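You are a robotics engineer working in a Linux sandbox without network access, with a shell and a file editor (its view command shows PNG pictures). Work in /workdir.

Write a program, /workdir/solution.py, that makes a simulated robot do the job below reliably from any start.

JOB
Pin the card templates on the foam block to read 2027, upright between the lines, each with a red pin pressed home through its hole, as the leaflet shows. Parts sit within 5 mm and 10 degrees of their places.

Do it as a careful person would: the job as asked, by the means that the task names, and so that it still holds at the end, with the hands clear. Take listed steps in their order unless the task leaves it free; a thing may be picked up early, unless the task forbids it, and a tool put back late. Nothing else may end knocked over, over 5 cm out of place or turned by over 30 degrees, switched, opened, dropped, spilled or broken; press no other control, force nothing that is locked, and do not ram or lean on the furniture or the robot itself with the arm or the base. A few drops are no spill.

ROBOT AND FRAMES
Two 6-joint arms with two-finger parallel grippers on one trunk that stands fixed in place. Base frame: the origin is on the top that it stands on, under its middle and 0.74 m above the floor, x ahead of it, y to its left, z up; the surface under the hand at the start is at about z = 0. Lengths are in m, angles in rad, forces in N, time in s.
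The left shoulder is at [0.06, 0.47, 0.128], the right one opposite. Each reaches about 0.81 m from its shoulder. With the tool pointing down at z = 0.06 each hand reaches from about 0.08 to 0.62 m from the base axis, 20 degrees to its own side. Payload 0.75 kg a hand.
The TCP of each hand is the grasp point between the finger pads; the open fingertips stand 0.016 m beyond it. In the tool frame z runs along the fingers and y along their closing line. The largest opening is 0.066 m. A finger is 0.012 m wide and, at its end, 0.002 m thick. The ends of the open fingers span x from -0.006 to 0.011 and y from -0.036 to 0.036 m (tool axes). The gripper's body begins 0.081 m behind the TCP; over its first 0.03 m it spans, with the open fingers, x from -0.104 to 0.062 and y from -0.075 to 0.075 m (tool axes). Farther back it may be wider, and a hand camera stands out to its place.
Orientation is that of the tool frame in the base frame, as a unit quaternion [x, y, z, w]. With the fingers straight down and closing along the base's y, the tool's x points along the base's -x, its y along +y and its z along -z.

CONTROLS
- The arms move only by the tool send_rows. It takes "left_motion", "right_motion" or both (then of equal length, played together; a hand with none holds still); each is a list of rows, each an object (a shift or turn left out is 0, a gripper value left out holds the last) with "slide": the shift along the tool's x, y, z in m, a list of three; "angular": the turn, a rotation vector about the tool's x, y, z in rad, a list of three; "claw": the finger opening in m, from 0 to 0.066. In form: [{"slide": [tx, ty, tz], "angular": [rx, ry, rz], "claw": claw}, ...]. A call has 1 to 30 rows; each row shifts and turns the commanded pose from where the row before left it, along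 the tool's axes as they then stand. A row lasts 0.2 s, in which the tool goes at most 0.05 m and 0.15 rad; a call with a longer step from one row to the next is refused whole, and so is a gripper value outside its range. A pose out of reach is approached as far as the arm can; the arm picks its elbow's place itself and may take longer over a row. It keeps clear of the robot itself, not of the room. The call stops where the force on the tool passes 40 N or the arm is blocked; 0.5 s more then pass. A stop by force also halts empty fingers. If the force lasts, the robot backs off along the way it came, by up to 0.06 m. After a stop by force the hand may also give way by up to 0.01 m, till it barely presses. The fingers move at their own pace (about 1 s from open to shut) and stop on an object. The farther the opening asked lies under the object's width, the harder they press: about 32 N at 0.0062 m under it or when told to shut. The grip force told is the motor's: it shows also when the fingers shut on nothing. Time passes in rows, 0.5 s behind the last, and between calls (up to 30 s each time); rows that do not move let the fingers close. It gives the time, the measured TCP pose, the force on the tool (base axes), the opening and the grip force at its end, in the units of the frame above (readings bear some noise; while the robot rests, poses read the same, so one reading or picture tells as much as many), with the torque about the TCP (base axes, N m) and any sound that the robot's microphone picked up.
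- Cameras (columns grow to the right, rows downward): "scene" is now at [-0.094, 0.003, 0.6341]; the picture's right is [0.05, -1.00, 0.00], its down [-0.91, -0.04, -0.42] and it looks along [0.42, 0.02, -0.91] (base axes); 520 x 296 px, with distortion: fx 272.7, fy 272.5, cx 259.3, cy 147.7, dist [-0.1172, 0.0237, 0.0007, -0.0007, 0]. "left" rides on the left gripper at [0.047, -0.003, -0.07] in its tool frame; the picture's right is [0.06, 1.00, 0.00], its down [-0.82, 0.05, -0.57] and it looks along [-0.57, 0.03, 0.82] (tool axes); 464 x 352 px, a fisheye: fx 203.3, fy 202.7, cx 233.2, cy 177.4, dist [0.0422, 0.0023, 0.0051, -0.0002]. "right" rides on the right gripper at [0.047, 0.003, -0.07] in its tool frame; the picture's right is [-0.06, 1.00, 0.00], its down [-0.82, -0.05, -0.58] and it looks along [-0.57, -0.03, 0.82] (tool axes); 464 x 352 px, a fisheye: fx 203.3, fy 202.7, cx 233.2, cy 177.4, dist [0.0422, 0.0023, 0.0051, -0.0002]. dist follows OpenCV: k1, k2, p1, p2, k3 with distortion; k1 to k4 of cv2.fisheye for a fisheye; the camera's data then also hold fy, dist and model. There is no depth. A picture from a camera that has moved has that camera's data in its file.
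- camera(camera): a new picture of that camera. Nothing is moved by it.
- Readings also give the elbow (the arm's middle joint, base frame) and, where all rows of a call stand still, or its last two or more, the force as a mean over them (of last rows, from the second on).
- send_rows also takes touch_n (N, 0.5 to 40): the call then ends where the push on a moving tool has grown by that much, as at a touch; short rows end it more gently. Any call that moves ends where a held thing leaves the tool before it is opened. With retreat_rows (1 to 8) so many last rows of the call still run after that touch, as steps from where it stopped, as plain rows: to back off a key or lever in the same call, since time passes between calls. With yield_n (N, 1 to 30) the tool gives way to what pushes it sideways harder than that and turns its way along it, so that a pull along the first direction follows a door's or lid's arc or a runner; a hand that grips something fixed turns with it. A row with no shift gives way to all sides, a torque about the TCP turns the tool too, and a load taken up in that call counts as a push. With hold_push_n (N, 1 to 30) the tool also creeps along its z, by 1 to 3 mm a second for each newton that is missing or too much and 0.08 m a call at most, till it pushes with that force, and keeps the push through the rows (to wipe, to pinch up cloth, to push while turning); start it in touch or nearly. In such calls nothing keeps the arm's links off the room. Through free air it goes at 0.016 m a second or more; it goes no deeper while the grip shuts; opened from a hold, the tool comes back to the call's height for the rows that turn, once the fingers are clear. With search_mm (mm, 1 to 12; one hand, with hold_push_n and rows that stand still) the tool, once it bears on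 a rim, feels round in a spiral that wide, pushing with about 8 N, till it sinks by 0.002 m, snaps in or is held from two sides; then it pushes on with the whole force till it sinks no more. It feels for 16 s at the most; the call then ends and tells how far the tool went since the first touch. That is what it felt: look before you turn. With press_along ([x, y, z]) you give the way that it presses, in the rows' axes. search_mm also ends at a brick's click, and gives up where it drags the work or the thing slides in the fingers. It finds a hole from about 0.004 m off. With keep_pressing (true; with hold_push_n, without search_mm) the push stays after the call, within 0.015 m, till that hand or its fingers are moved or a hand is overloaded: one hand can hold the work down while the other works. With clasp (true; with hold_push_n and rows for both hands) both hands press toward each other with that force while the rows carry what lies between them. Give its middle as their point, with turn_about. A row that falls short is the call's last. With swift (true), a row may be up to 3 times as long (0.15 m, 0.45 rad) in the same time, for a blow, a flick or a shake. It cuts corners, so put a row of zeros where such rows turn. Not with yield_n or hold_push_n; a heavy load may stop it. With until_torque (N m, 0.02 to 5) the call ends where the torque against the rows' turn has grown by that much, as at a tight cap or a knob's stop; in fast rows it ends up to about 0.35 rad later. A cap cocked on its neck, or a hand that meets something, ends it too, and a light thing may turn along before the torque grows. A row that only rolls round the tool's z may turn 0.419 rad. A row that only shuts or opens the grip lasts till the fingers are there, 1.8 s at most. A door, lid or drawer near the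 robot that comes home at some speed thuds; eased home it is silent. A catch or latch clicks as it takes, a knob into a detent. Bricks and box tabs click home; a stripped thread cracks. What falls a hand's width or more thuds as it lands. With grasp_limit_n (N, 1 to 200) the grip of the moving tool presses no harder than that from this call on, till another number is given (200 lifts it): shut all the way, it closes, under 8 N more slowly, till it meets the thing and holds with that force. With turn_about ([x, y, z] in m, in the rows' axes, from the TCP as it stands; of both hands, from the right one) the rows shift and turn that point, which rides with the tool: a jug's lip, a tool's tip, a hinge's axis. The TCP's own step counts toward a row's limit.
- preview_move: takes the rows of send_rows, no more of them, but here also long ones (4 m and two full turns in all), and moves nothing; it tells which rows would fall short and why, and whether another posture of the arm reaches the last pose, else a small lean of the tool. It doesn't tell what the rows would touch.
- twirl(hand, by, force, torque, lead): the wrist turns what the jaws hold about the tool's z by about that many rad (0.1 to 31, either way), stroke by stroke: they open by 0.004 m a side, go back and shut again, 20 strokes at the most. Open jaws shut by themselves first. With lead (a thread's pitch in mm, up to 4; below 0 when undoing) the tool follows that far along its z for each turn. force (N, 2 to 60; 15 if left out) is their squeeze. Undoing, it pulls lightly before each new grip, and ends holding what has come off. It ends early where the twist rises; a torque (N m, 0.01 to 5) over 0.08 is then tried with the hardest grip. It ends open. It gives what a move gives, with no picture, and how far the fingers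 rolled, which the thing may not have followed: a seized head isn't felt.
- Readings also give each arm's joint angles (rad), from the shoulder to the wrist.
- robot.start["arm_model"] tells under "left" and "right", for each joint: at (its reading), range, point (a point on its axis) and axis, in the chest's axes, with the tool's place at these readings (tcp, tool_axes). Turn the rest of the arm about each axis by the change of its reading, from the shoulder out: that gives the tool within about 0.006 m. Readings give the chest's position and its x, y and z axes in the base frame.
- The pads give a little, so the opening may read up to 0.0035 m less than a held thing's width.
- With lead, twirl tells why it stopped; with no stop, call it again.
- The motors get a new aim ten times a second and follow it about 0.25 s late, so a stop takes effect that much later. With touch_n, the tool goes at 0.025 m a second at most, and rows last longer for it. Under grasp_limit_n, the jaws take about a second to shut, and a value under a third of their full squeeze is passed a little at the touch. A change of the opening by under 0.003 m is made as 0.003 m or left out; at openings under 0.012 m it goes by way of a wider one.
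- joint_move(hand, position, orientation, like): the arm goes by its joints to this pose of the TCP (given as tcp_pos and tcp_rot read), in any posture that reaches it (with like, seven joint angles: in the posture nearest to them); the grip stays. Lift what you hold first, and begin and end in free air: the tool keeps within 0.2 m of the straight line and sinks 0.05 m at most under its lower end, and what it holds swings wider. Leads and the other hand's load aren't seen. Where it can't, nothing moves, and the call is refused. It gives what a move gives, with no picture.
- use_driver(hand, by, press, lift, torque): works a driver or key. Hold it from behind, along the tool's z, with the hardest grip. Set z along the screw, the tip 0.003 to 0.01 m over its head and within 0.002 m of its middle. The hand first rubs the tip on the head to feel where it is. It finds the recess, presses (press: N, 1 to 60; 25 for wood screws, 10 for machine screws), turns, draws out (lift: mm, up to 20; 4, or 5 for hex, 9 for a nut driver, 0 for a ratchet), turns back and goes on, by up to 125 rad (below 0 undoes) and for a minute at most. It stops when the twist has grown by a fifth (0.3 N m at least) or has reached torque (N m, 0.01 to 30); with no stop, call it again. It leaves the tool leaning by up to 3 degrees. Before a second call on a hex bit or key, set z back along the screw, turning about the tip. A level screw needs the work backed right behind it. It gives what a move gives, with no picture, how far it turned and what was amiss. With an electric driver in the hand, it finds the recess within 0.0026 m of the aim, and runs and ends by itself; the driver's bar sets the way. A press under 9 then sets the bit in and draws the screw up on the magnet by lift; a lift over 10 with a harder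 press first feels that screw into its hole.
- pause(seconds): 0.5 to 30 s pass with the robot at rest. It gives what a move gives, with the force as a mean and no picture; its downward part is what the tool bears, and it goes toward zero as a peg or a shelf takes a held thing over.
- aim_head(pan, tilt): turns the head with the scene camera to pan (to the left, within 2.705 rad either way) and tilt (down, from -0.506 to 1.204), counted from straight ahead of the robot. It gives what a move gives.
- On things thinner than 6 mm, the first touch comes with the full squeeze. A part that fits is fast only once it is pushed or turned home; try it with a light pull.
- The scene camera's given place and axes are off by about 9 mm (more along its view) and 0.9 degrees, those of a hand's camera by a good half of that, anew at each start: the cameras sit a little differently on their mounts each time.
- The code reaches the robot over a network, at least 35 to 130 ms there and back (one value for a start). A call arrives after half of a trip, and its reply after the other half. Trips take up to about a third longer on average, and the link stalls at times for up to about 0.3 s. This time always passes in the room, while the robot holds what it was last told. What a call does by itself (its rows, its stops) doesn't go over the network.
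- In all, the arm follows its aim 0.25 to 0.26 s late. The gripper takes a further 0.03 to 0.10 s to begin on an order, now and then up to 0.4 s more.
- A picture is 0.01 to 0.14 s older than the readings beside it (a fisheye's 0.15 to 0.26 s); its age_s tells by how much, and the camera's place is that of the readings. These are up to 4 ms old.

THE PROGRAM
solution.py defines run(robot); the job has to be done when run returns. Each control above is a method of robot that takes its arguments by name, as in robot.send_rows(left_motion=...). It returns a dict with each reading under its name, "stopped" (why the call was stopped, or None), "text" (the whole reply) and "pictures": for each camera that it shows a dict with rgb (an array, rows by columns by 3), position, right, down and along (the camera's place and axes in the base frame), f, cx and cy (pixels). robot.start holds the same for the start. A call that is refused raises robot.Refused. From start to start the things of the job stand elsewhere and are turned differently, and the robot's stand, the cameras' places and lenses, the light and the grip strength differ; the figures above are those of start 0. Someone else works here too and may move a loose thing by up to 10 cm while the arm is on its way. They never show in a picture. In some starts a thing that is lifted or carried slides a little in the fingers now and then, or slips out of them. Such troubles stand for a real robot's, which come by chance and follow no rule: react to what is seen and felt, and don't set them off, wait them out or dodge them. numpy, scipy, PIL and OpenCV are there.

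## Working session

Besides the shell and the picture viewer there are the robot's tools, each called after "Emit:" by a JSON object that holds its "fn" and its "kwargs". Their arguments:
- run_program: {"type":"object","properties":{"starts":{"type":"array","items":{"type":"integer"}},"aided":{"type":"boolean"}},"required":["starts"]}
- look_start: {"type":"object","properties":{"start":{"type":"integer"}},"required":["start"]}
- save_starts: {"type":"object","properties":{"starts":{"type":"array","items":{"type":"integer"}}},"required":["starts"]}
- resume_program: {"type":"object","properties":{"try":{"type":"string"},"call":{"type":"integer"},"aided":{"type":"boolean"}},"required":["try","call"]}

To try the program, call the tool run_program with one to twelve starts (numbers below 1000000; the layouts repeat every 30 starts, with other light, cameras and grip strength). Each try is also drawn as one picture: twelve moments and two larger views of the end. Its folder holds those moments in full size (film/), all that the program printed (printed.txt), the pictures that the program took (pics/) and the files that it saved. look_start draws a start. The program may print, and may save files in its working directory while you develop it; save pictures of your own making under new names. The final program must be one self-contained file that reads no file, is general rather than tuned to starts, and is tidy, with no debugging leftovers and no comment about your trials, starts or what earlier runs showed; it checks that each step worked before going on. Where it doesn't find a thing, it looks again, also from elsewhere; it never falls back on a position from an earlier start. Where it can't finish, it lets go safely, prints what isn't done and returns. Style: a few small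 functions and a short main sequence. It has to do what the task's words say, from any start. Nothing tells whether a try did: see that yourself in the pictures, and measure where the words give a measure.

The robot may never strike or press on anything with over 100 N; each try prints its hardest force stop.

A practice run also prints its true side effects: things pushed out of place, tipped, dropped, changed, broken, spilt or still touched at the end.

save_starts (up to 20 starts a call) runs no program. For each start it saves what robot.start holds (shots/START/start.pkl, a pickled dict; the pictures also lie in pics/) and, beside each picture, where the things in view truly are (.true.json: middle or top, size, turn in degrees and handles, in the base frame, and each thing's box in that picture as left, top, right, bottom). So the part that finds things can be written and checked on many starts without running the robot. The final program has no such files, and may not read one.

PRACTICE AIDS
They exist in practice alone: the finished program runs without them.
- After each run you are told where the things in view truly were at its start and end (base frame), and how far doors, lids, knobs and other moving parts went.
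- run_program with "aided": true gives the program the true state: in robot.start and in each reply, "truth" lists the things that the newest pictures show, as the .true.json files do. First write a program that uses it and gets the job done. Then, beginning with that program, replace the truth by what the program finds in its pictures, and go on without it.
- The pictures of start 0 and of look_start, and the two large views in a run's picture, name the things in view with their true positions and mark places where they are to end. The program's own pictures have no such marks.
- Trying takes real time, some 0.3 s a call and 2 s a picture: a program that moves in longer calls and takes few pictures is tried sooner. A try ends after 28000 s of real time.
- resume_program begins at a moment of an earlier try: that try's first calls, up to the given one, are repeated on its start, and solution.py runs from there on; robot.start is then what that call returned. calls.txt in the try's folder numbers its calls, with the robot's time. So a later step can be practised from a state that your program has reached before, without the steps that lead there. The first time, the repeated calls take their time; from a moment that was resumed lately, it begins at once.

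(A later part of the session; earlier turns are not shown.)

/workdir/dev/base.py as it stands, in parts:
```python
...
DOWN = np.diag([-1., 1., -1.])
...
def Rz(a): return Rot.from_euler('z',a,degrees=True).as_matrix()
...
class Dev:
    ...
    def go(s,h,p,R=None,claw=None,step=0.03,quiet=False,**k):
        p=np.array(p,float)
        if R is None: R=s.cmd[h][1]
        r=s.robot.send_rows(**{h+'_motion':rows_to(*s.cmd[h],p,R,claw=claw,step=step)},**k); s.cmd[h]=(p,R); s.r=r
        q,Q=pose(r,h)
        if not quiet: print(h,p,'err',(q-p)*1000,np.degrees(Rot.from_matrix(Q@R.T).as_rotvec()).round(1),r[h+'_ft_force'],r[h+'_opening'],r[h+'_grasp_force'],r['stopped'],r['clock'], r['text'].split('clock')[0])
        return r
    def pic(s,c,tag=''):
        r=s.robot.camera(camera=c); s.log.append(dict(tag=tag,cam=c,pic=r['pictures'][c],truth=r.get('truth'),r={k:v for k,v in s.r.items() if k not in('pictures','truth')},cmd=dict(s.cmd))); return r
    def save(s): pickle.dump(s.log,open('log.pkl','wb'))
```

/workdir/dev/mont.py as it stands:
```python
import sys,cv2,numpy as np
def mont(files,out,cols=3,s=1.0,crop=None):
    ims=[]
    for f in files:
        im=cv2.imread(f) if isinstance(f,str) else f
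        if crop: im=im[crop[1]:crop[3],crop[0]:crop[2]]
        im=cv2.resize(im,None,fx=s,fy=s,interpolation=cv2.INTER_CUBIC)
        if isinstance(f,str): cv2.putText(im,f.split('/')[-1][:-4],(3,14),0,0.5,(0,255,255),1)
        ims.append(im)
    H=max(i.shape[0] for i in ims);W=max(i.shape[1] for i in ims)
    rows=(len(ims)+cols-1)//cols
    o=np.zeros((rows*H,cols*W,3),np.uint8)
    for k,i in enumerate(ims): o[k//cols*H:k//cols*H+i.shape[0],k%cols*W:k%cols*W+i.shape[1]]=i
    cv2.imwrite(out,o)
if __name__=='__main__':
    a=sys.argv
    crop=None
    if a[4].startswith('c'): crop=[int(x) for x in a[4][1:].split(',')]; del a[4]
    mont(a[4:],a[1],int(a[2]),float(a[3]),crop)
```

```bash
cd /workdir/runs/004_start0/pics; python3 - <<'EOF'
import cv2,sys
sys.path.insert(0,'/workdir/dev')
from mont import mont
def c(f,x,y,w=120,h=120): return cv2.imread(f)[y:y+h,x:x+w]
g=lambda im:(255*(im/255.)**0.6).astype('uint8')
mont([c('035_right.png',160,40),c('037_right.png',170,80),c('025_left.png',120,40),g(c('012_left.png',170,65)),g(c('015_left.png',160,90)),g(c('010_left.png',135,65)),g(c('025_left.png',175,130)),g(c('010_left.png',270,70)),g(c('012_left.png',100,130))],'/workdir/v/a.png',3,4.5)
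EOF
```

```text
(no output)
```

View /workdir/v/a.png

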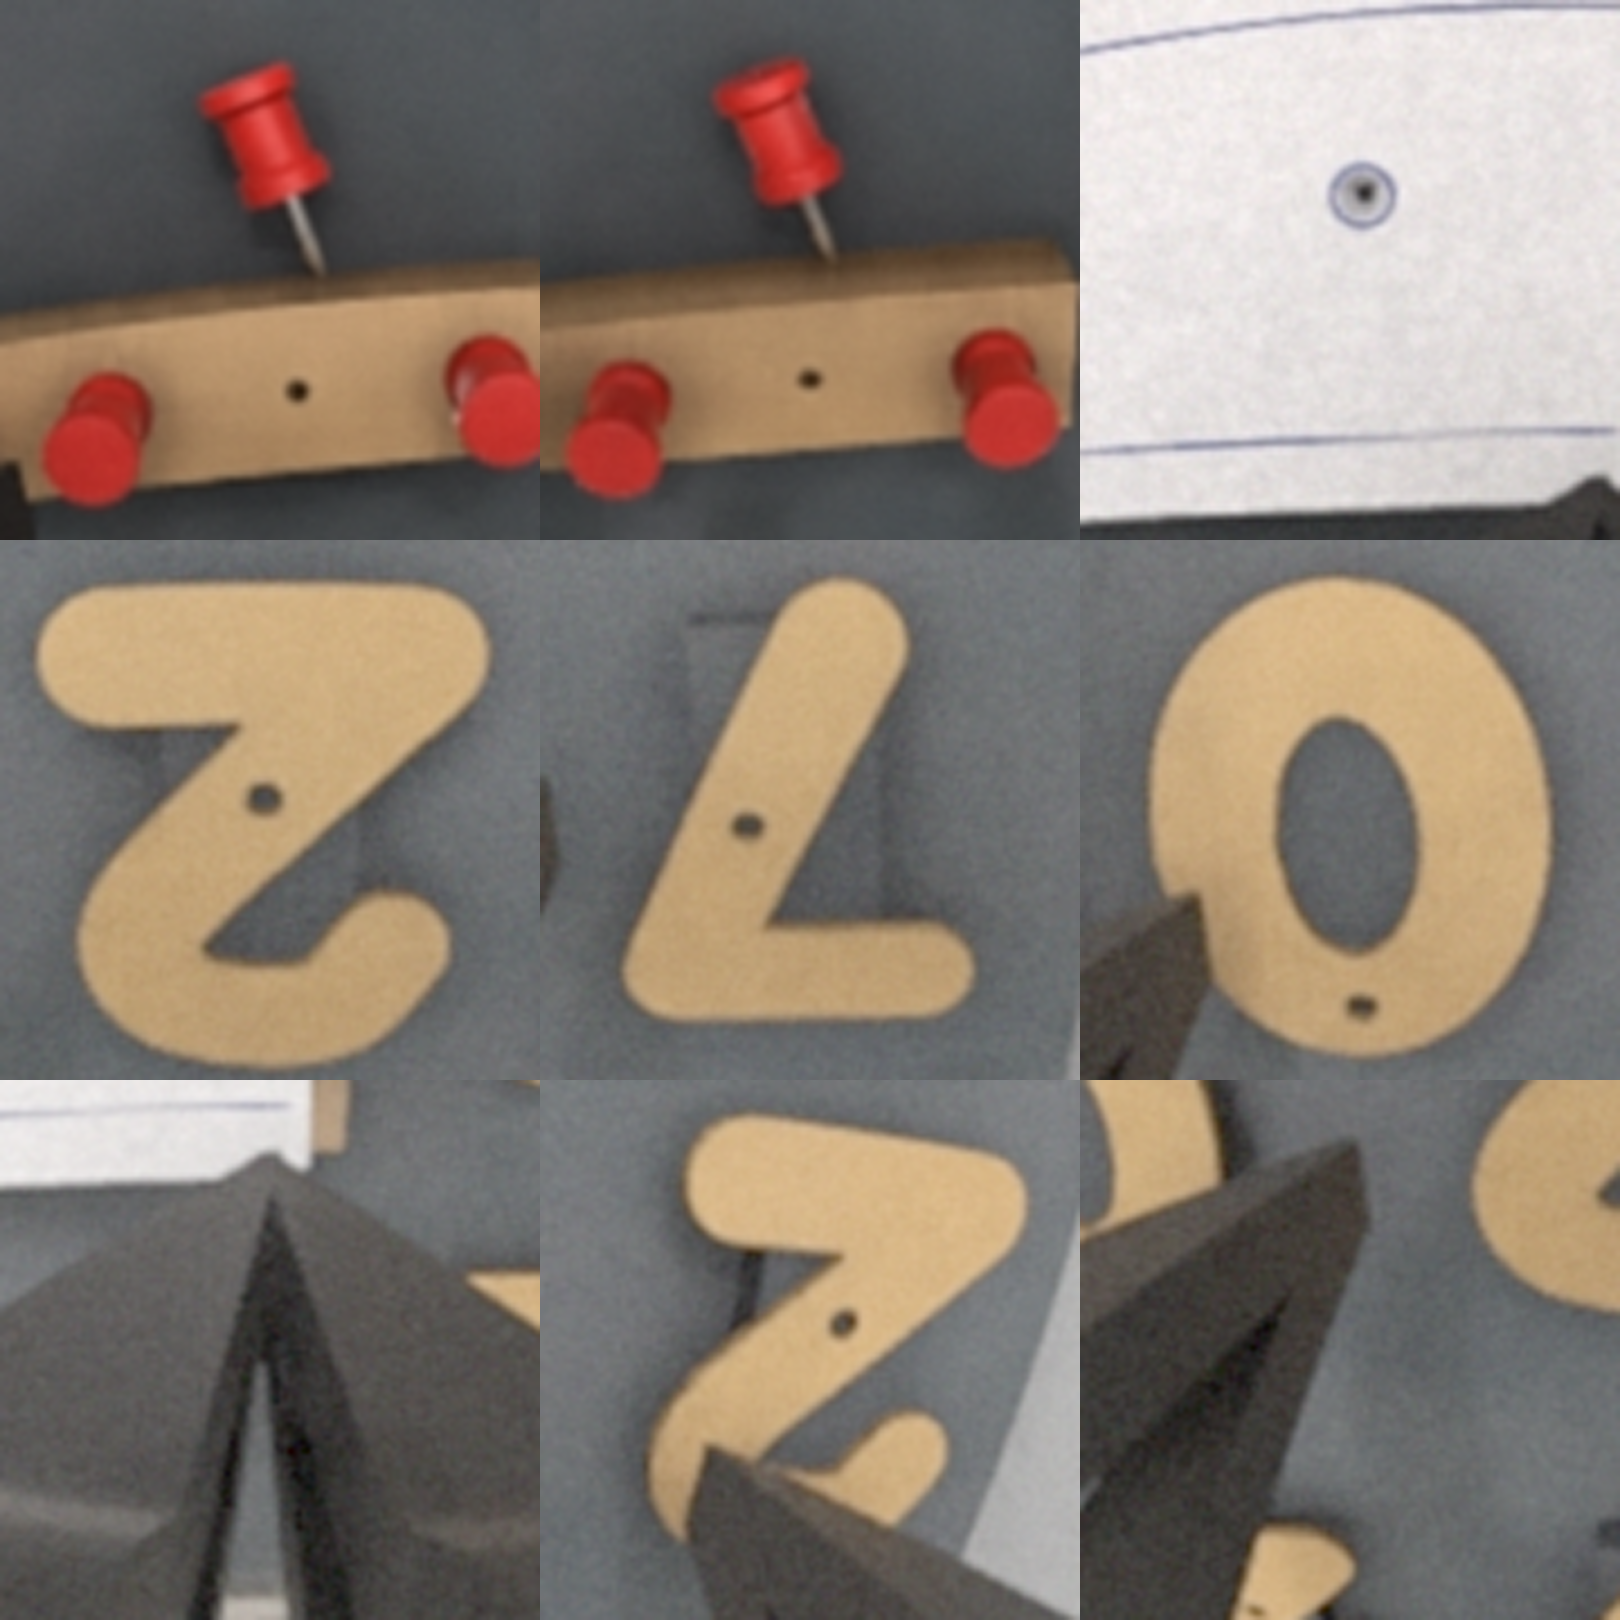

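Emit:
{"fn": "save_starts", "kwargs": {"starts": [30,60,90,31,32,33,34,35,36,37,38,39,40,41,42,43,44,45,46,47]}}

```text
shots/30: start.pkl, pics/000_scene.true.json, pics/000_right.true.json, pics/000_left.true.json
shots/60: start.pkl, pics/000_scene.true.json, pics/000_right.true.json, pics/000_left.true.json
shots/90: start.pkl, pics/000_scene.true.json, pics/000_right.true.json, pics/000_left.true.json
shots/31: start.pkl, pics/000_scene.true.json, pics/000_right.true.json, pics/000_left.true.json
shots/32: start.pkl, pics/000_scene.true.json, pics/000_right.true.json, pics/000_left.true.json
shots/33: start.pkl, pics/000_scene.true.json, pics/000_right.true.json, pics/000_left.true.json
shots/34: start.pkl, pics/000_scene.true.json, pics/000_right.true.json, pics/000_left.true.json
shots/35: start.pkl, pics/000_scene.true.json, pics/000_right.true.json, pics/000_left.true.json
shots/36: start.pkl, pics/000_scene.true.json, pics/000_right.true.json, pics/000_left.true.json
shots/37: start.pkl, pics/000_scene.true.json, pics/000_right.true.json, pics/000_left.true.json
shots/38: start.pkl, pics/000_scene.true.json, pics/000_right.true.json, pics/000_left.true.json
shots/39: start.pkl, pics/000_scene.true.json, pics/000_right.true.json, pics/000_left.true.json
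shots/40: start.pkl, pics/000_scene.true.json, pics/000_right.true.json, pics/000_left.true.json
shots/41: start.pkl, pics/000_scene.true.json, pics/000_right.true.json, pics/000_left.true.json
shots/42: start.pkl, pics/000_scene.true.json, pics/000_right.true.json, pics/000_left.true.json
shots/43: start.pkl, pics/000_scene.true.json, pics/000_right.true.json, pics/000_left.true.json
shots/44: start.pkl, pics/000_scene.true.json, pics/000_right.true.json, pics/000_left.true.json
shots/45: start.pkl, pics/000_scene.true.json, pics/000_right.true.json, pics/000_left.true.json
shots/46: start.pkl, pics/000_scene.true.json, pics/000_right.true.json, pics/000_left.true.json
shots/47: start.pkl, pics/000_scene.true.json, pics/000_right.true.json, pics/000_left.true.json
```

Emit:
{"fn": "save_starts", "kwargs": {"starts": [48,49,50,51,52,53,54,55,56,57,58,59,61,62,63,64,65,66,67,68]}}

```text
shots/48: start.pkl, pics/000_scene.true.json, pics/000_right.true.json, pics/000_left.true.json
shots/49: start.pkl, pics/000_scene.true.json, pics/000_right.true.json, pics/000_left.true.json
shots/50: start.pkl, pics/000_scene.true.json, pics/000_right.true.json, pics/000_left.true.json
shots/51: start.pkl, pics/000_scene.true.json, pics/000_right.true.json, pics/000_left.true.json
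shots/52: start.pkl, pics/000_scene.true.json, pics/000_right.true.json, pics/000_left.true.json
shots/53: start.pkl, pics/000_scene.true.json, pics/000_right.true.json, pics/000_left.true.json
shots/54: start.pkl, pics/000_scene.true.json, pics/000_right.true.json, pics/000_left.true.json
shots/55: start.pkl, pics/000_scene.true.json, pics/000_right.true.json, pics/000_left.true.json
shots/56: start.pkl, pics/000_scene.true.json, pics/000_right.true.json, pics/000_left.true.json
shots/57: start.pkl, pics/000_scene.true.json, pics/000_right.true.json, pics/000_left.true.json
shots/58: start.pkl, pics/000_scene.true.json, pics/000_right.true.json, pics/000_left.true.json
shots/59: start.pkl, pics/000_scene.true.json, pics/000_right.true.json, pics/000_left.true.json
shots/61: start.pkl, pics/000_scene.true.json, pics/000_right.true.json, pics/000_left.true.json
shots/62: start.pkl, pics/000_scene.true.json, pics/000_right.true.json, pics/000_left.true.json
shots/63: start.pkl, pics/000_scene.true.json, pics/000_right.true.json, pics/000_left.true.json
shots/64: start.pkl, pics/000_scene.true.json, pics/000_right.true.json, pics/000_left.true.json
shots/65: start.pkl, pics/000_scene.true.json, pics/000_right.true.json, pics/000_left.true.json
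shots/66: start.pkl, pics/000_scene.true.json, pics/000_right.true.json, pics/000_left.true.json
shots/67: start.pkl, pics/000_scene.true.json, pics/000_right.true.json, pics/000_left.true.json
shots/68: start.pkl, pics/000_scene.true.json, pics/000_right.true.json, pics/000_left.true.json
```

```bash
cd /workdir; python3 -c "
import json,pickle,numpy as np,os
for i in sorted(int(x) for x in os.listdir('shots')):
    t=json.load(open(f'shots/{i}/pics/000_scene.true.json'))['things']
    b=[x for x in t if 'block' in x['name']][0]
    o=np.array(b['centre'])
    sig=sorted((x['name'].split()[-1],*np.round((np.array(x['centre'])-o)*1000).astype(int).tolist(),x['yaw'],x['tilt']) for x in t if x['name'].split()[-1] in('pin','two','seven','nought','board'))
    if i==1: ref=sig
    if i>=1:
        s=pickle.load(open(f'shots/{i}/start.pkl','rb'))
        d=[x for x in sig if x not in ref]
        if d or i>=30: print(i,o[:2],d,s['pictures']['left']['f'],s['pictures']['right']['f'], end=' ;\n' if d else ' ; ')
print(ref)
"
```

```text
30 [0.131 0.   ] [('pin', -7, -213, -15, 16.0, 90)] 203.3 203.3 ;
31 [0.131 0.   ] [] 203.3 203.3 ; 32 [ 0.231 -0.1  ] [] 203.3 203.3 ; 33 [0.131 0.   ] [] 203.3 203.3 ; 34 [0.131 0.   ] [] 203.3 203.3 ; 35 [0.131 0.   ] [] 203.3 203.3 ; 36 [0.181 0.05 ] [] 203.3 203.3 ; 37 [0.131 0.   ] [] 203.3 203.3 ; 38 [ 0.131 -0.05 ] [] 203.3 203.3 ; 39 [0.131 0.05 ] [] 203.3 203.3 ; 40 [ 0.231 -0.1  ] [] 203.3 203.3 ; 41 [ 0.131 -0.05 ] [] 203.3 203.3 ; 42 [0.131 0.   ] [] 203.3 203.3 ; 43 [0.131 0.   ] [] 203.3 203.3 ; 44 [0.131 0.   ] [] 203.3 203.3 ; 45 [0.181 0.   ] [] 203.3 203.3 ; 46 [0.131 0.   ] [] 203.3 203.3 ; 47 [0.131 0.   ] [] 203.3 203.3 ; 48 [0.131 0.05 ] [] 203.3 203.3 ; 49 [0.131 0.   ] [] 203.3 203.3 ; 50 [0.131 0.   ] [] 203.3 203.3 ;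 51 [0.181 0.   ] [] 203.3 203.3 ; 52 [0.181 0.   ] [] 203.3 203.3 ; 53 [0.131 0.05 ] [] 203.3 203.3 ; 54 [0.131 0.05 ] [] 203.3 203.3 ; 55 [0.231 0.05 ] [] 203.3 203.3 ; 56 [0.231 0.1  ] [] 203.3 203.3 ; 57 [0.131 0.   ] [] 203.3 203.3 ; 58 [0.131 0.05 ] [] 203.3 203.3 ; 59 [0.231 0.05 ] [] 203.3 203.3 ; 60 [0.131 0.   ] [('pin', -7, -213, -15, 16.0, 90)] 203.3 203.3 ;
61 [0.131 0.   ] [] 203.3 203.3 ; 62 [ 0.231 -0.1  ] [] 203.3 203.3 ; 63 [0.131 0.   ] [] 203.3 203.3 ; 64 [0.131 0.   ] [] 203.3 203.3 ; 65 [0.131 0.   ] [] 203.3 203.3 ; 66 [0.181 0.05 ] [] 203.3 203.3 ; 67 [0.131 0.   ] [] 203.3 203.3 ; 68 [ 0.131 -0.05 ] [] 203.3 203.3 ; 90 [0.131 0.   ] [('pin', -7, -213, -15, 16.0, 90)] 203.3 203.3 ;
[('board', 62, 0, -18, -90.0, 0), ('nought', 10, 182, -13, -90.0, 0), ('pin', 22, -270, -3, -90.0, 0), ('pin', 22, -242, -3, -90.0, 0), ('pin', 22, -214, -3, -90.0, 0), ('pin', 22, -186, -3, -90.0, 0), ('seven', 114, 258, -13, -90.0, 0), ('two', 10, 258, -13, -90.0, 0), ('two', 114, 182, -13, -90.0, 0)]
```

```bash
cd /workdir; cat dev/base.py > solution.py; cat >> solution.py <<'EOF'
def lean(heading,a,yaw):
    ax=Rz(heading+90)@np.array([1,0,0.])
    return Rot.from_rotvec(ax*np.radians(a)).as_matrix()@Rz(yaw)@DOWN
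def run(robot):
    d=Dev(robot)
    T={t['name']:np.array(t['centre']) for t in robot.start['truth']}
    b=T['ruled foam block']*[1,1,0]
    d.go('right',[0.25,-0.33,0.2],DOWN); d.go('left',[0.25,0.33,0.2],DOWN)
    robot.aim_head(pan=0,tilt=1.1); d.pic('scene')
    h='left'
    for p,R in [((0.06,0.22,0.12),DOWN),((0.06,0.22,0.08),DOWN),((0.03,0.182,0.06),DOWN),((0.03,0.258,0.06),DOWN),((0.13,0.258,0.06),DOWN),((0.13,0.182,0.06),DOWN),
                ((0.06,0.22,0.10),lean(90,15,-90)),((0.05,0.12,0.12),lean(90,15,-90)),((0.03,0.08,0.09),lean(90,15,-90)),((0.03,0.03,0.09),lean(90,15,-90)),
                ((0.03,0.0,0.13),lean(90,15,-45)),((0.03,0.0,0.13),lean(90,15,0)),((0.03,0.0,0.09),lean(90,15,0)),((0.03,0.06,0.09),lean(90,15,0)),((0.03,0.06,0.09),lean(90,15,60)),((0.03,0.0,0.09),lean(90,15,60))]:
        d.go(h,b+p,R); d.pic(h)
    d.go(h,b+(0.03,0.0,0.15)); d.go('left',[0.25,0.33,0.2],DOWN)
    h='right'
    for p,R in [((0.04,-0.228,0.12),DOWN),((0.04,-0.228,0.08),DOWN),((0.022,-0.214,0.07),lean(-45,20,45)),((0.022,-0.214,0.07),lean(-45,20,135)),((0.022,-0.214,0.10),lean(-45,20,135)),((0.0,-0.09,0.12),lean(-45,20,135)),((0.0,-0.09,0.085),lean(-45,20,135)),
                ((0.0,-0.03,0.085),lean(-45,20,135)),((0.0,0.03,0.085),lean(-45,20,135))]:
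        d.go(h,b+p,R); d.pic(h)
    p=b+(0,0.03,0.085)
    for ax in range(3):
        for s in [1.5]*5+[-1.5]*10+[1.5]*5:
            p=p+np.eye(3)[ax]*s/1000
            d.go(h,p); d.pic(h,'step')
    d.save()
EOF
```

```text
(no output)
```

Emit:
{"fn": "run_program", "kwargs": {"starts": [25], "aided": true}}

```text
start 25: the program ran to its end; ended at 100 s after 176 calls; force stops 0; side effects: none; picture: runs/008_start25/film.png
truly, at the start (base frame, m): punched card two middle [0.345, 0.232, 0.019], turned -90.0 degrees; punched card nought middle [0.241, 0.232, 0.019], turned -90.0 degrees; punched card two middle [0.241, 0.308, 0.019], turned -90.0 degrees; punched card seven middle [0.345, 0.308, 0.019], turned -90.0 degrees; red push pin middle [0.253, -0.136, 0.029], turned -90.0 degrees; red push pin middle [0.253, -0.164, 0.029], turned -90.0 degrees; red push pin middle [0.253, -0.192, 0.029], turned -90.0 degrees; red push pin middle [0.253, -0.22, 0.029], turned -90.0 degrees; ruled foam block middle [0.231, 0.05, 0.032], turned -90.0 degrees; template work board middle [0.293, 0.05, 0.014], turned -90.0 degrees; template leaflet middle [0.557, 0.099, 0.133], turned -87.0 degrees
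truly, at the end (base frame, m): punched card two middle [0.345, 0.232, 0.019], turned -90.0 degrees; punched card nought middle [0.241, 0.232, 0.019], turned -90.0 degrees; punched card two middle [0.241, 0.308, 0.019], turned -90.0 degrees; punched card seven middle [0.345, 0.308, 0.019], turned -90.0 degrees; red push pin middle [0.253, -0.136, 0.029], turned -90.0 degrees; red push pin middle [0.253, -0.164, 0.029], turned -90.0 degrees; red push pin middle [0.253, -0.192, 0.029], turned -90.0 degrees; red push pin middle [0.253, -0.22, 0.029], turned -90.0 degrees; ruled foam block middle [0.231, 0.05, 0.032], turned -90.0 degrees; template work board middle [0.293, 0.05, 0.014], turned -90.0 degrees; template leaflet middle [0.557, 0.099, 0.133], turned -87.0 degrees
ight [0.231  0.0755 0.085 ] err [-1.4 -3.9 -9.5] [-1.4 -0.   0.4] [-1.4, -3.1, -2.8] 0.066 0.1 None 80.2 
right [0.231 0.077 0.085] err [-1.1 -4.4 -8.6] [-1.3 -0.1  0.3] [-2.1, -5.3, -2.2] 0.066 0.2 None 81.0 
right [0.231  0.0785 0.085 ] err [-0.1 -3.9 -4.1] [-0.7 -0.3  0.5] [-3.5, -7.8, -1.5] 0.066 0.0 None 81.9 
right [0.231 0.08  0.085] err [ 0.2 -4.2 -1. ] [-0.4 -0.4  0.4] [-4.1, -7.8, -1.4] 0.066 0.1 None 82.8 
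right [0.231  0.08   0.0865] err [ 0.9 -2.8  0.4] [-0.3 -0.5  0.4] [-4.2, -9.7, -0.9] 0.066 0.1 None 83.6 
right [0.231 0.08  0.088] err [ 0.6 -2.8 -0. ] [-0.4 -0.4  0.4] [-4.0, -8.9, -2.0] 0.066 0.0 None 84.6 
right [0.231  0.08   0.0895] err [ 0.7 -2.4 -0.8] [-0.2 -0.3  0.4] [-2.3, -3.6, -0.3] 0.066 0.0 None 85.4 
right [0.231 0.08  0.091] err [ 0.3 -3.1 -2.1] [-0.5 -0.3  0.4] [-3.9, -7.3, -1.9] 0.066 0.1 None 86.3 
right [0.231  0.08   0.0925] err [ 0.2 -2.9 -2.1] [-0.5 -0.3  0.4] [-3.0, -8.7, -2.4] 0.066 0.0 None 87.1 
right [0.231 0.08  0.091] err [ 0.3 -2.8 -0.4] [-0.5 -0.3  0.4] [-3.4, -9.7, -2.5] 0.066 0.0 None 88.0 
right [0.231  0.08   0.0895] err [ 0.3 -2.6  1.1] [-0.4 -0.3  0.3] [-3.1, -8.9, -0.9] 0.066 0.0 None 89.0 
right [0.231 0.08  0.088] err [ 1.  -1.7  2.6] [-0.2 -0.4  0.2] [-2.5, -5.3, 0.6] 0.066 0.0 None 89.9 
right [0.231  0.08   0.0865] err [ 1.2 -1.2  3.7] [-0.2 -0.4  0.2] [-2.2, -4.5, -0.1] 0.066 0.1 None 90.7 
right [0.231 0.08  0.085] err [ 1.9 -0.2  5.2] [ 0.2 -0.5  0.2] [1.6, 2.8, 2.0] 0.066 0.0 None 91.6 
right [0.231  0.08   0.0835] err [2.  0.1 6.4] [ 0.2 -0.5  0.2] [0.8, 1.1, 1.5] 0.066 0.2 None 92.4 
right [0.231 0.08  0.082] err [2.1 0.5 6.7] [ 0.3 -0.6 -0. ] [0.8, 1.6, 1.0] 0.066 0.1 None 93.3 
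right [0.231  0.08   0.0805] err [ 1.9 -0.2  5.6] [ 0.2 -0.6  0. ] [0.2, 2.6, 1.6] 0.066 0.0 None 94.1 
right [0.231 0.08  0.079] err [2.1 0.2 6.6] [ 0.3 -0.6 -0. ] [0.5, 1.8, 2.4] 0.066 0.1 None 95.0 
right [0.231  0.08   0.0775] err [ 1.9 -0.5  5.6] [ 0.2 -0.6  0. ] [1.6, 2.0, 2.0] 0.066 0.1 None 95.8 
right [0.231 0.08  0.079] err [ 1.9 -0.5  3.8] [ 0.2 -0.6  0. ] [0.0, 0.5, 1.7] 0.066 0.0 None 96.7 
right [0.231  0.08   0.0805] err [ 1.7 -0.9  2.1] [-0.  -0.6  0.1] [-0.7, -1.3, 1.1] 0.066 0.1 None 97.6 
right [0.231 0.08  0.082] err [ 1.4 -1.7  0.3] [-0.3 -0.4  0.1] [-2.5, -5.2, -0.5] 0.066 0.0 None 98.4 
right [0.231  0.08   0.0835] err [ 1.2 -1.9 -1.2] [-0.3 -0.3  0.1] [-3.0, -6.4, -1.5] 0.066 0.1 None 99.2 
right [0.231 0.08  0.085] err [ 0.5 -2.7 -1.9] [-0.5 -0.3  0.3] [-4.3, -8.9, -2.3] 0.066 0.0 None 100.1
```

```bash
cd /workdir/runs/008_start25; cut -c1-110 printed.txt | head -72; python3 /workdir/dev/mont.py /workdir/v/a.png 5 0.8 $(ls pics/*.png | sed -n 5,29p)
```

```text
right [ 0.25 -0.33  0.2 ] err [ 0.1 -0.8  0.2] [ 0.6 -0.3 -0.2] [2.8, 2.8, 2.1] 0.066 0.1 None 2.6 
left [0.25 0.33 0.2 ] err [-0.7 -1.   1. ] [0.1 0.3 0.1] [2.8, -3.3, 2.1] 0.066 0.1 None 4.3 
left [0.291 0.27  0.12 ] err [-3.9  2.7  1.1] [0. 0. 0.] [-2.3, 1.7, -0.1] 0.066 0.0 None 7.0 
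left [0.291 0.27  0.08 ] err [ 1.7 -2.   4.3] [-0.5 -0.5  0. ] [0.3, -0.8, 2.7] 0.066 0.2 None 8.0 
left [0.261 0.232 0.06 ] err [ 2.7 -1.8  4.8] [-0.5 -0.5 -0.1] [0.0, -0.4, 1.8] 0.066 0.0 None 9.1 
left [0.261 0.308 0.06 ] err [ 0.9 -3.   0.9] [ 0.  -0.1  0. ] [3.4, -2.8, -0.3] 0.066 0.1 None 10.3 
left [0.361 0.308 0.06 ] err [-4.1 -1.1  0.2] [-0.2  0.   0. ] [-3.6, 1.6, 0.0] 0.066 0.0 None 11.8 
left [0.361 0.232 0.06 ] err [-1.7  1.1  1.7] [-0.2  0.1 -0.1] [-3.4, 3.3, 0.1] 0.066 0.1 None 13.2 
left [0.291 0.27  0.1  ] err [ 0.8 -2.1 -0.3] [-0.1  0.1 -0.2] [2.5, -3.5, -1.7] 0.066 0.1 None 16.6 
left [0.281 0.17  0.12 ] err [-1.   3.1 -1. ] [ 0.   0.1 -0.3] [-2.5, 3.1, -0.8] 0.066 0.0 None 18.1 
left [0.261 0.13  0.09 ] err [-1.1  4.6  0.1] [ 0.3  0.  -0.3] [-2.1, 3.1, -0.6] 0.066 0.0 None 19.1 
left [0.261 0.08  0.09 ] err [ 0.5  4.6 -0.4] [ 0.2 -0.  -0.3] [-2.5, 4.8, -0.4] 0.066 0.0 None 20.2 
left [0.261 0.05  0.13 ] err [ 1.9  3.2 -0.2] [ 0.3 -0.1 -0.3] [-1.9, 4.4, -1.4] 0.066 0.1 None 22.2 
left [0.261 0.05  0.13 ] err [1.7 2.1 0.3] [ 0.3 -0.2 -0.1] [-2.2, 3.9, -1.0] 0.066 0.0 None 24.3 
left [0.261 0.05  0.09 ] err [ 4.2 -0.9  3.8] [-0.1 -0.5  0.4] [0.4, -0.9, 2.3] 0.066 0.1 None 25.3 
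left [0.261 0.11  0.09 ] err [ 0.9 -1.5 -3.5] [0.7 0.1 0.1] [2.9, -4.2, -1.2] 0.066 0.0 None 26.4 
left [0.261 0.11  0.09 ] err [-0.7 -0.1 -4.2] [ 0.8  0.2 -0.8] [1.8, -3.1, -1.1] 0.066 0.0 None 28.9 
left [0.261 0.05  0.09 ] err [1.5 3.4 0.4] [ 0.3 -0.  -0.2] [-1.0, 5.4, -0.5] 0.066 0.0 None 29.9 
left [0.261 0.05  0.15 ] err [ 1.5  1.6 -9.8] [ 1.3  0.6 -0.1] [0.1, 0.4, -2.4] 0.066 0.1 None 30.9 
left [0.25 0.33 0.2 ] err [ 0.5 -2.1 -0.7] [-0.3  0.2  0.2] [2.9, -2.6, 1.2] 0.066 0.1 None 33.7 
right [ 0.271 -0.178  0.12 ] err [-1.7 -6.   1.9] [0.1 0.1 0. ] [-2.5, -4.8, -0.8] 0.066 0.1 None 35.5 
right [ 0.271 -0.178  0.08 ] err [2.4 0.7 7. ] [ 0.9 -0.5 -0.1] [0.4, 1.2, 1.3] 0.066 0.0 None 36.6 
right [ 0.253 -0.164  0.07 ] err [0.4 1.1 4.5] [ 0.6 -0.4  0. ] [-0.8, -0.4, 1.8] 0.066 0.1 None 38.8 
right [ 0.253 -0.164  0.07 ] err [0.  0.9 2.8] [ 0.5 -0.4 -0.1] [-1.4, -1.8, 0.6] 0.066 0.0 None 42.3 
right [ 0.253 -0.164  0.1  ] err [-2.6 -0.9 -5.8] [-0.3  0.7  0.6] [-1.1, -0.3, -3.1] 0.066 0.0 None 43.2 
right [ 0.231 -0.04   0.12 ] err [ 0.9 -3.5  0.3] [ 0.  -0.2  0.2] [-2.8, -5.8, -1.9] 0.066 0.0 None 44.8 
right [ 0.231 -0.04   0.085] err [ 3.4 -0.7  6.6] [ 0.5 -0.6 -0.2] [0.2, 1.0, 2.5] 0.066 0.1 None 46.0 
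right [0.231 0.02  0.085] err [ 1.3 -3.4  2.3] [-0.1 -0.2  0.2] [-3.3, -6.9, -1.0] 0.066 0.0 None 47.1 
right [0.231 0.08  0.085] err [ 0.9 -2.9  1.1] [-0.2 -0.3  0.4] [-4.2, -9.6, -0.8] 0.066 0.1 None 48.2 
right [0.2325 0.08   0.085 ] err [-0.3 -2.4  1.3] [-0.2 -0.2  0.3] [-4.2, -9.8, -1.2] 0.066 0.0 None 49.1 
right [0.234 0.08  0.085] err [-1.5 -2.1  1.5] [-0.3 -0.2  0.4] [-4.4, -10.4, -1.3] 0.066 0.0 None 49.9 
right [0.2355 0.08   0.085 ] err [-2.9 -1.6  1.3] [-0.3 -0.2  0.4] [-4.7, -10.0, -1.3] 0.066 0.1 None 50.8 
right [0.237 0.08  0.085] err [-2.5 -2.   1.3] [-0.4 -0.1  0.4] [-5.2, -9.8, -1.0] 0.066 0.1 None 51.6 
right [0.2385 0.08   0.085 ] err [-3.3 -1.4  1.5] [-0.3 -0.2  0.3] [-5.6, -9.9, -1.6] 0.066 0.1 None 52.5 
right [0.237 0.08  0.085] err [-1.6 -1.2  1.5] [-0.3 -0.2  0.3] [-2.1, -4.1, 0.1] 0.066 0.0 None 53.4 
right [0.2355 0.08   0.085 ] err [ 0.2 -0.7  1.5] [-0.1 -0.3  0.2] [-0.6, 0.0, 1.6] 0.066 0.1 None 54.2 
right [0.234 0.08  0.085] err [ 1.7 -0.7  1.4] [-0.1 -0.3  0.2] [0.6, 0.2, 0.4] 0.066 0.1 None 55.1 
right [0.2325 0.08   0.085 ] err [3.3 0.  1. ] [ 0.  -0.5  0.2] [2.2, 4.1, 1.7] 0.066 0.1 None 55.9 
right [0.231 0.08  0.085] err [ 4.  -0.7 -1.5] [-0.3 -0.3  0.1] [2.9, 4.7, 1.7] 0.066 0.0 None 56.8 
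right [0.2295 0.08   0.085 ] err [ 3.3 -1.5 -5.9] [-0.6 -0.2  0.2] [4.4, 8.3, -0.1] 0.066 0.1 None 57.7 
right [0.228 0.08  0.085] err [ 4.  -1.9 -7.1] [-0.8 -0.1  0.2] [4.1, 9.4, 0.9] 0.066 0.0 None 58.5 
right [0.2265 0.08   0.085 ] err [ 3.6 -1.2 -7.5] [-0.8 -0.1  0.1] [4.6, 10.0, -0.4] 0.066 0.1 None 59.4 
right [0.225 0.08  0.085] err [ 3.6 -2.  -9.5] [-0.9 -0.1  0.1] [4.9, 10.4, -0.9] 0.066 0.0 None 60.2 
right [0.2235 0.08   0.085 ] err [  3.6  -1.6 -10. ] [-1.  -0.   0.3] [5.1, 10.5, -0.4] 0.066 0.0 None 61.1 
right [0.225 0.08  0.085] err [ 2.  -1.6 -9.9] [-1.  -0.   0.3] [2.9, 5.9, -0.9] 0.066 0.0 None 61.9 
right [0.2265 0.08   0.085 ] err [ 0.4 -1.9 -9.7] [-1.  -0.   0.3] [1.5, 1.2, -1.5] 0.066 0.1 None 62.8 
right [0.228 0.08  0.085] err [-1.3 -2.5 -9.7] [-1.2  0.2  0.3] [-1.7, -2.2, -1.1] 0.066 0.0 None 63.6 
right [0.2295 0.08   0.085 ] err [-2.7 -2.5 -9.5] [-1.2  0.2  0.3] [-0.5, -0.9, -1.7] 0.066 0.0 None 64.5 
right [0.231 0.08  0.085] err [-2.6 -3.3 -8.7] [-1.3  0.1  0.1] [-2.8, -4.7, -2.1] 0.066 0.0 None 65.3 
right [0.231  0.0815 0.085 ] err [-1.5 -2.4 -3.5] [-0.6 -0.1  0.3] [-4.5, -7.0, -1.6] 0.066 0.2 None 66.2 
right [0.231 0.083 0.085] err [-0.8 -2.1  1. ] [-0.3 -0.4  0.4] [-5.6, -9.5, -1.7] 0.066 0.0 None 67.1 
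right [0.231  0.0845 0.085 ] err [ 0.  -1.9  0. ] [-0.3 -0.3  0.5] [-4.3, -10.1, -1.1] 0.066 0.1 None 67.9 
right [0.231 0.086 0.085] err [ 0.7 -2.  -0.1] [-0.3 -0.4  0.4] [-3.8, -8.4, -0.7] 0.066 0.1 None 68.8 
right [0.231  0.0875 0.085 ] err [ 1.3 -1.9 -0.1] [-0.3 -0.4  0.4] [-3.6, -10.4, -2.5] 0.066 0.0 None 69.6 
right [0.231 0.086 0.085] err [1.5 0.1 0. ] [-0.  -0.3  0.3] [0.1, 2.4, 0.8] 0.066 0.0 None 70.5 
right [0.231  0.0845 0.085 ] err [ 1.   0.4 -2.6] [-0.3 -0.2  0.3] [2.6, 6.4, 0.8] 0.066 0.0 None 71.3 
right [0.231 0.083 0.085] err [ 0.4  0.3 -7. ] [-0.8 -0.   0.2] [3.8, 9.7, 1.2] 0.066 0.1 None 72.2 
right [0.231  0.0815 0.085 ] err [-0.2  0.1 -9.9] [-1.3  0.1  0.1] [5.4, 11.0, 0.4] 0.066 0.0 None 73.0 
right [0.231 0.08  0.085] err [ -0.7  -0.3 -10.2] [-1.3  0.1  0.1] [4.3, 10.0, -0.1] 0.066 0.1 None 74.1 
right [0.231  0.0785 0.085 ] err [ -0.8   0.7 -10. ] [-1.2  0.   0.1] [4.1, 12.6, -0.2] 0.066 0.1 None 74.9 
right [0.231 0.077 0.085] err [-1.4  0.7 -9.8] [-1.1  0.   0.2] [4.9, 11.4, -0.3] 0.066 0.0 None 75.8 
right [0.231  0.0755 0.085 ] err [-1.5 -0.2 -9.5] [-1.3 -0.1  0.3] [4.0, 10.8, -0.3] 0.066 0.1 None 76.7 
right [0.231 0.074 0.085] err [-1.4 -0.2 -9.3] [-1.3 -0.1  0.3] [4.2, 10.9, -0.3] 0.066 0.1 None 77.6 
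right [0.231  0.0725 0.085 ] err [ -1.2  -0.2 -10.1] [-1.3 -0.1  0.3] [4.7, 10.5, 0.0] 0.066 0.1 None 78.5 
right [0.231 0.074 0.085] err [ -1.3  -2.  -10. ] [-1.2  0.   0.3] [0.3, 0.7, -2.0] 0.066 0.0 None 79.3 
right [0.231  0.0755 0.085 ] err [-1.4 -3.9 -9.5] [-1.4 -0.   0.4] [-1.4, -3.1, -2.8] 0.066 0.1 None 80.2 
right [0.231 0.077 0.085] err [-1.1 -4.4 -8.6] [-1.3 -0.1  0.3] [-2.1, -5.3, -2.2] 0.066 0.2 None 81.0 
right [0.231  0.0785 0.085 ] err [-0.1 -3.9 -4.1] [-0.7 -0.3  0.5] [-3.5, -7.8, -1.5] 0.066 0.0 None 81.9 
right [0.231 0.08  0.085] err [ 0.2 -4.2 -1. ] [-0.4 -0.4  0.4] [-4.1, -7.8, -1.4] 0.066 0.1 None 82.8 
right [0.231  0.08   0.0865] err [ 0.9 -2.8  0.4] [-0.3 -0.5  0.4] [-4.2, -9.7, -0.9] 0.066 0.1 None 83.6 
right [0.231 0.08  0.088] err [ 0.6 -2.8 -0. ] [-0.4 -0.4  0.4] [-4.0, -8.9, -2.0] 0.066 0.0 None 84.6 
right [0.231  0.08   0.0895] err [ 0.7 -2.4 -0.8] [-0.2 -0.3  0.4] [-2.3, -3.6, -0.3] 0.066 0.0 None 85.4 
```

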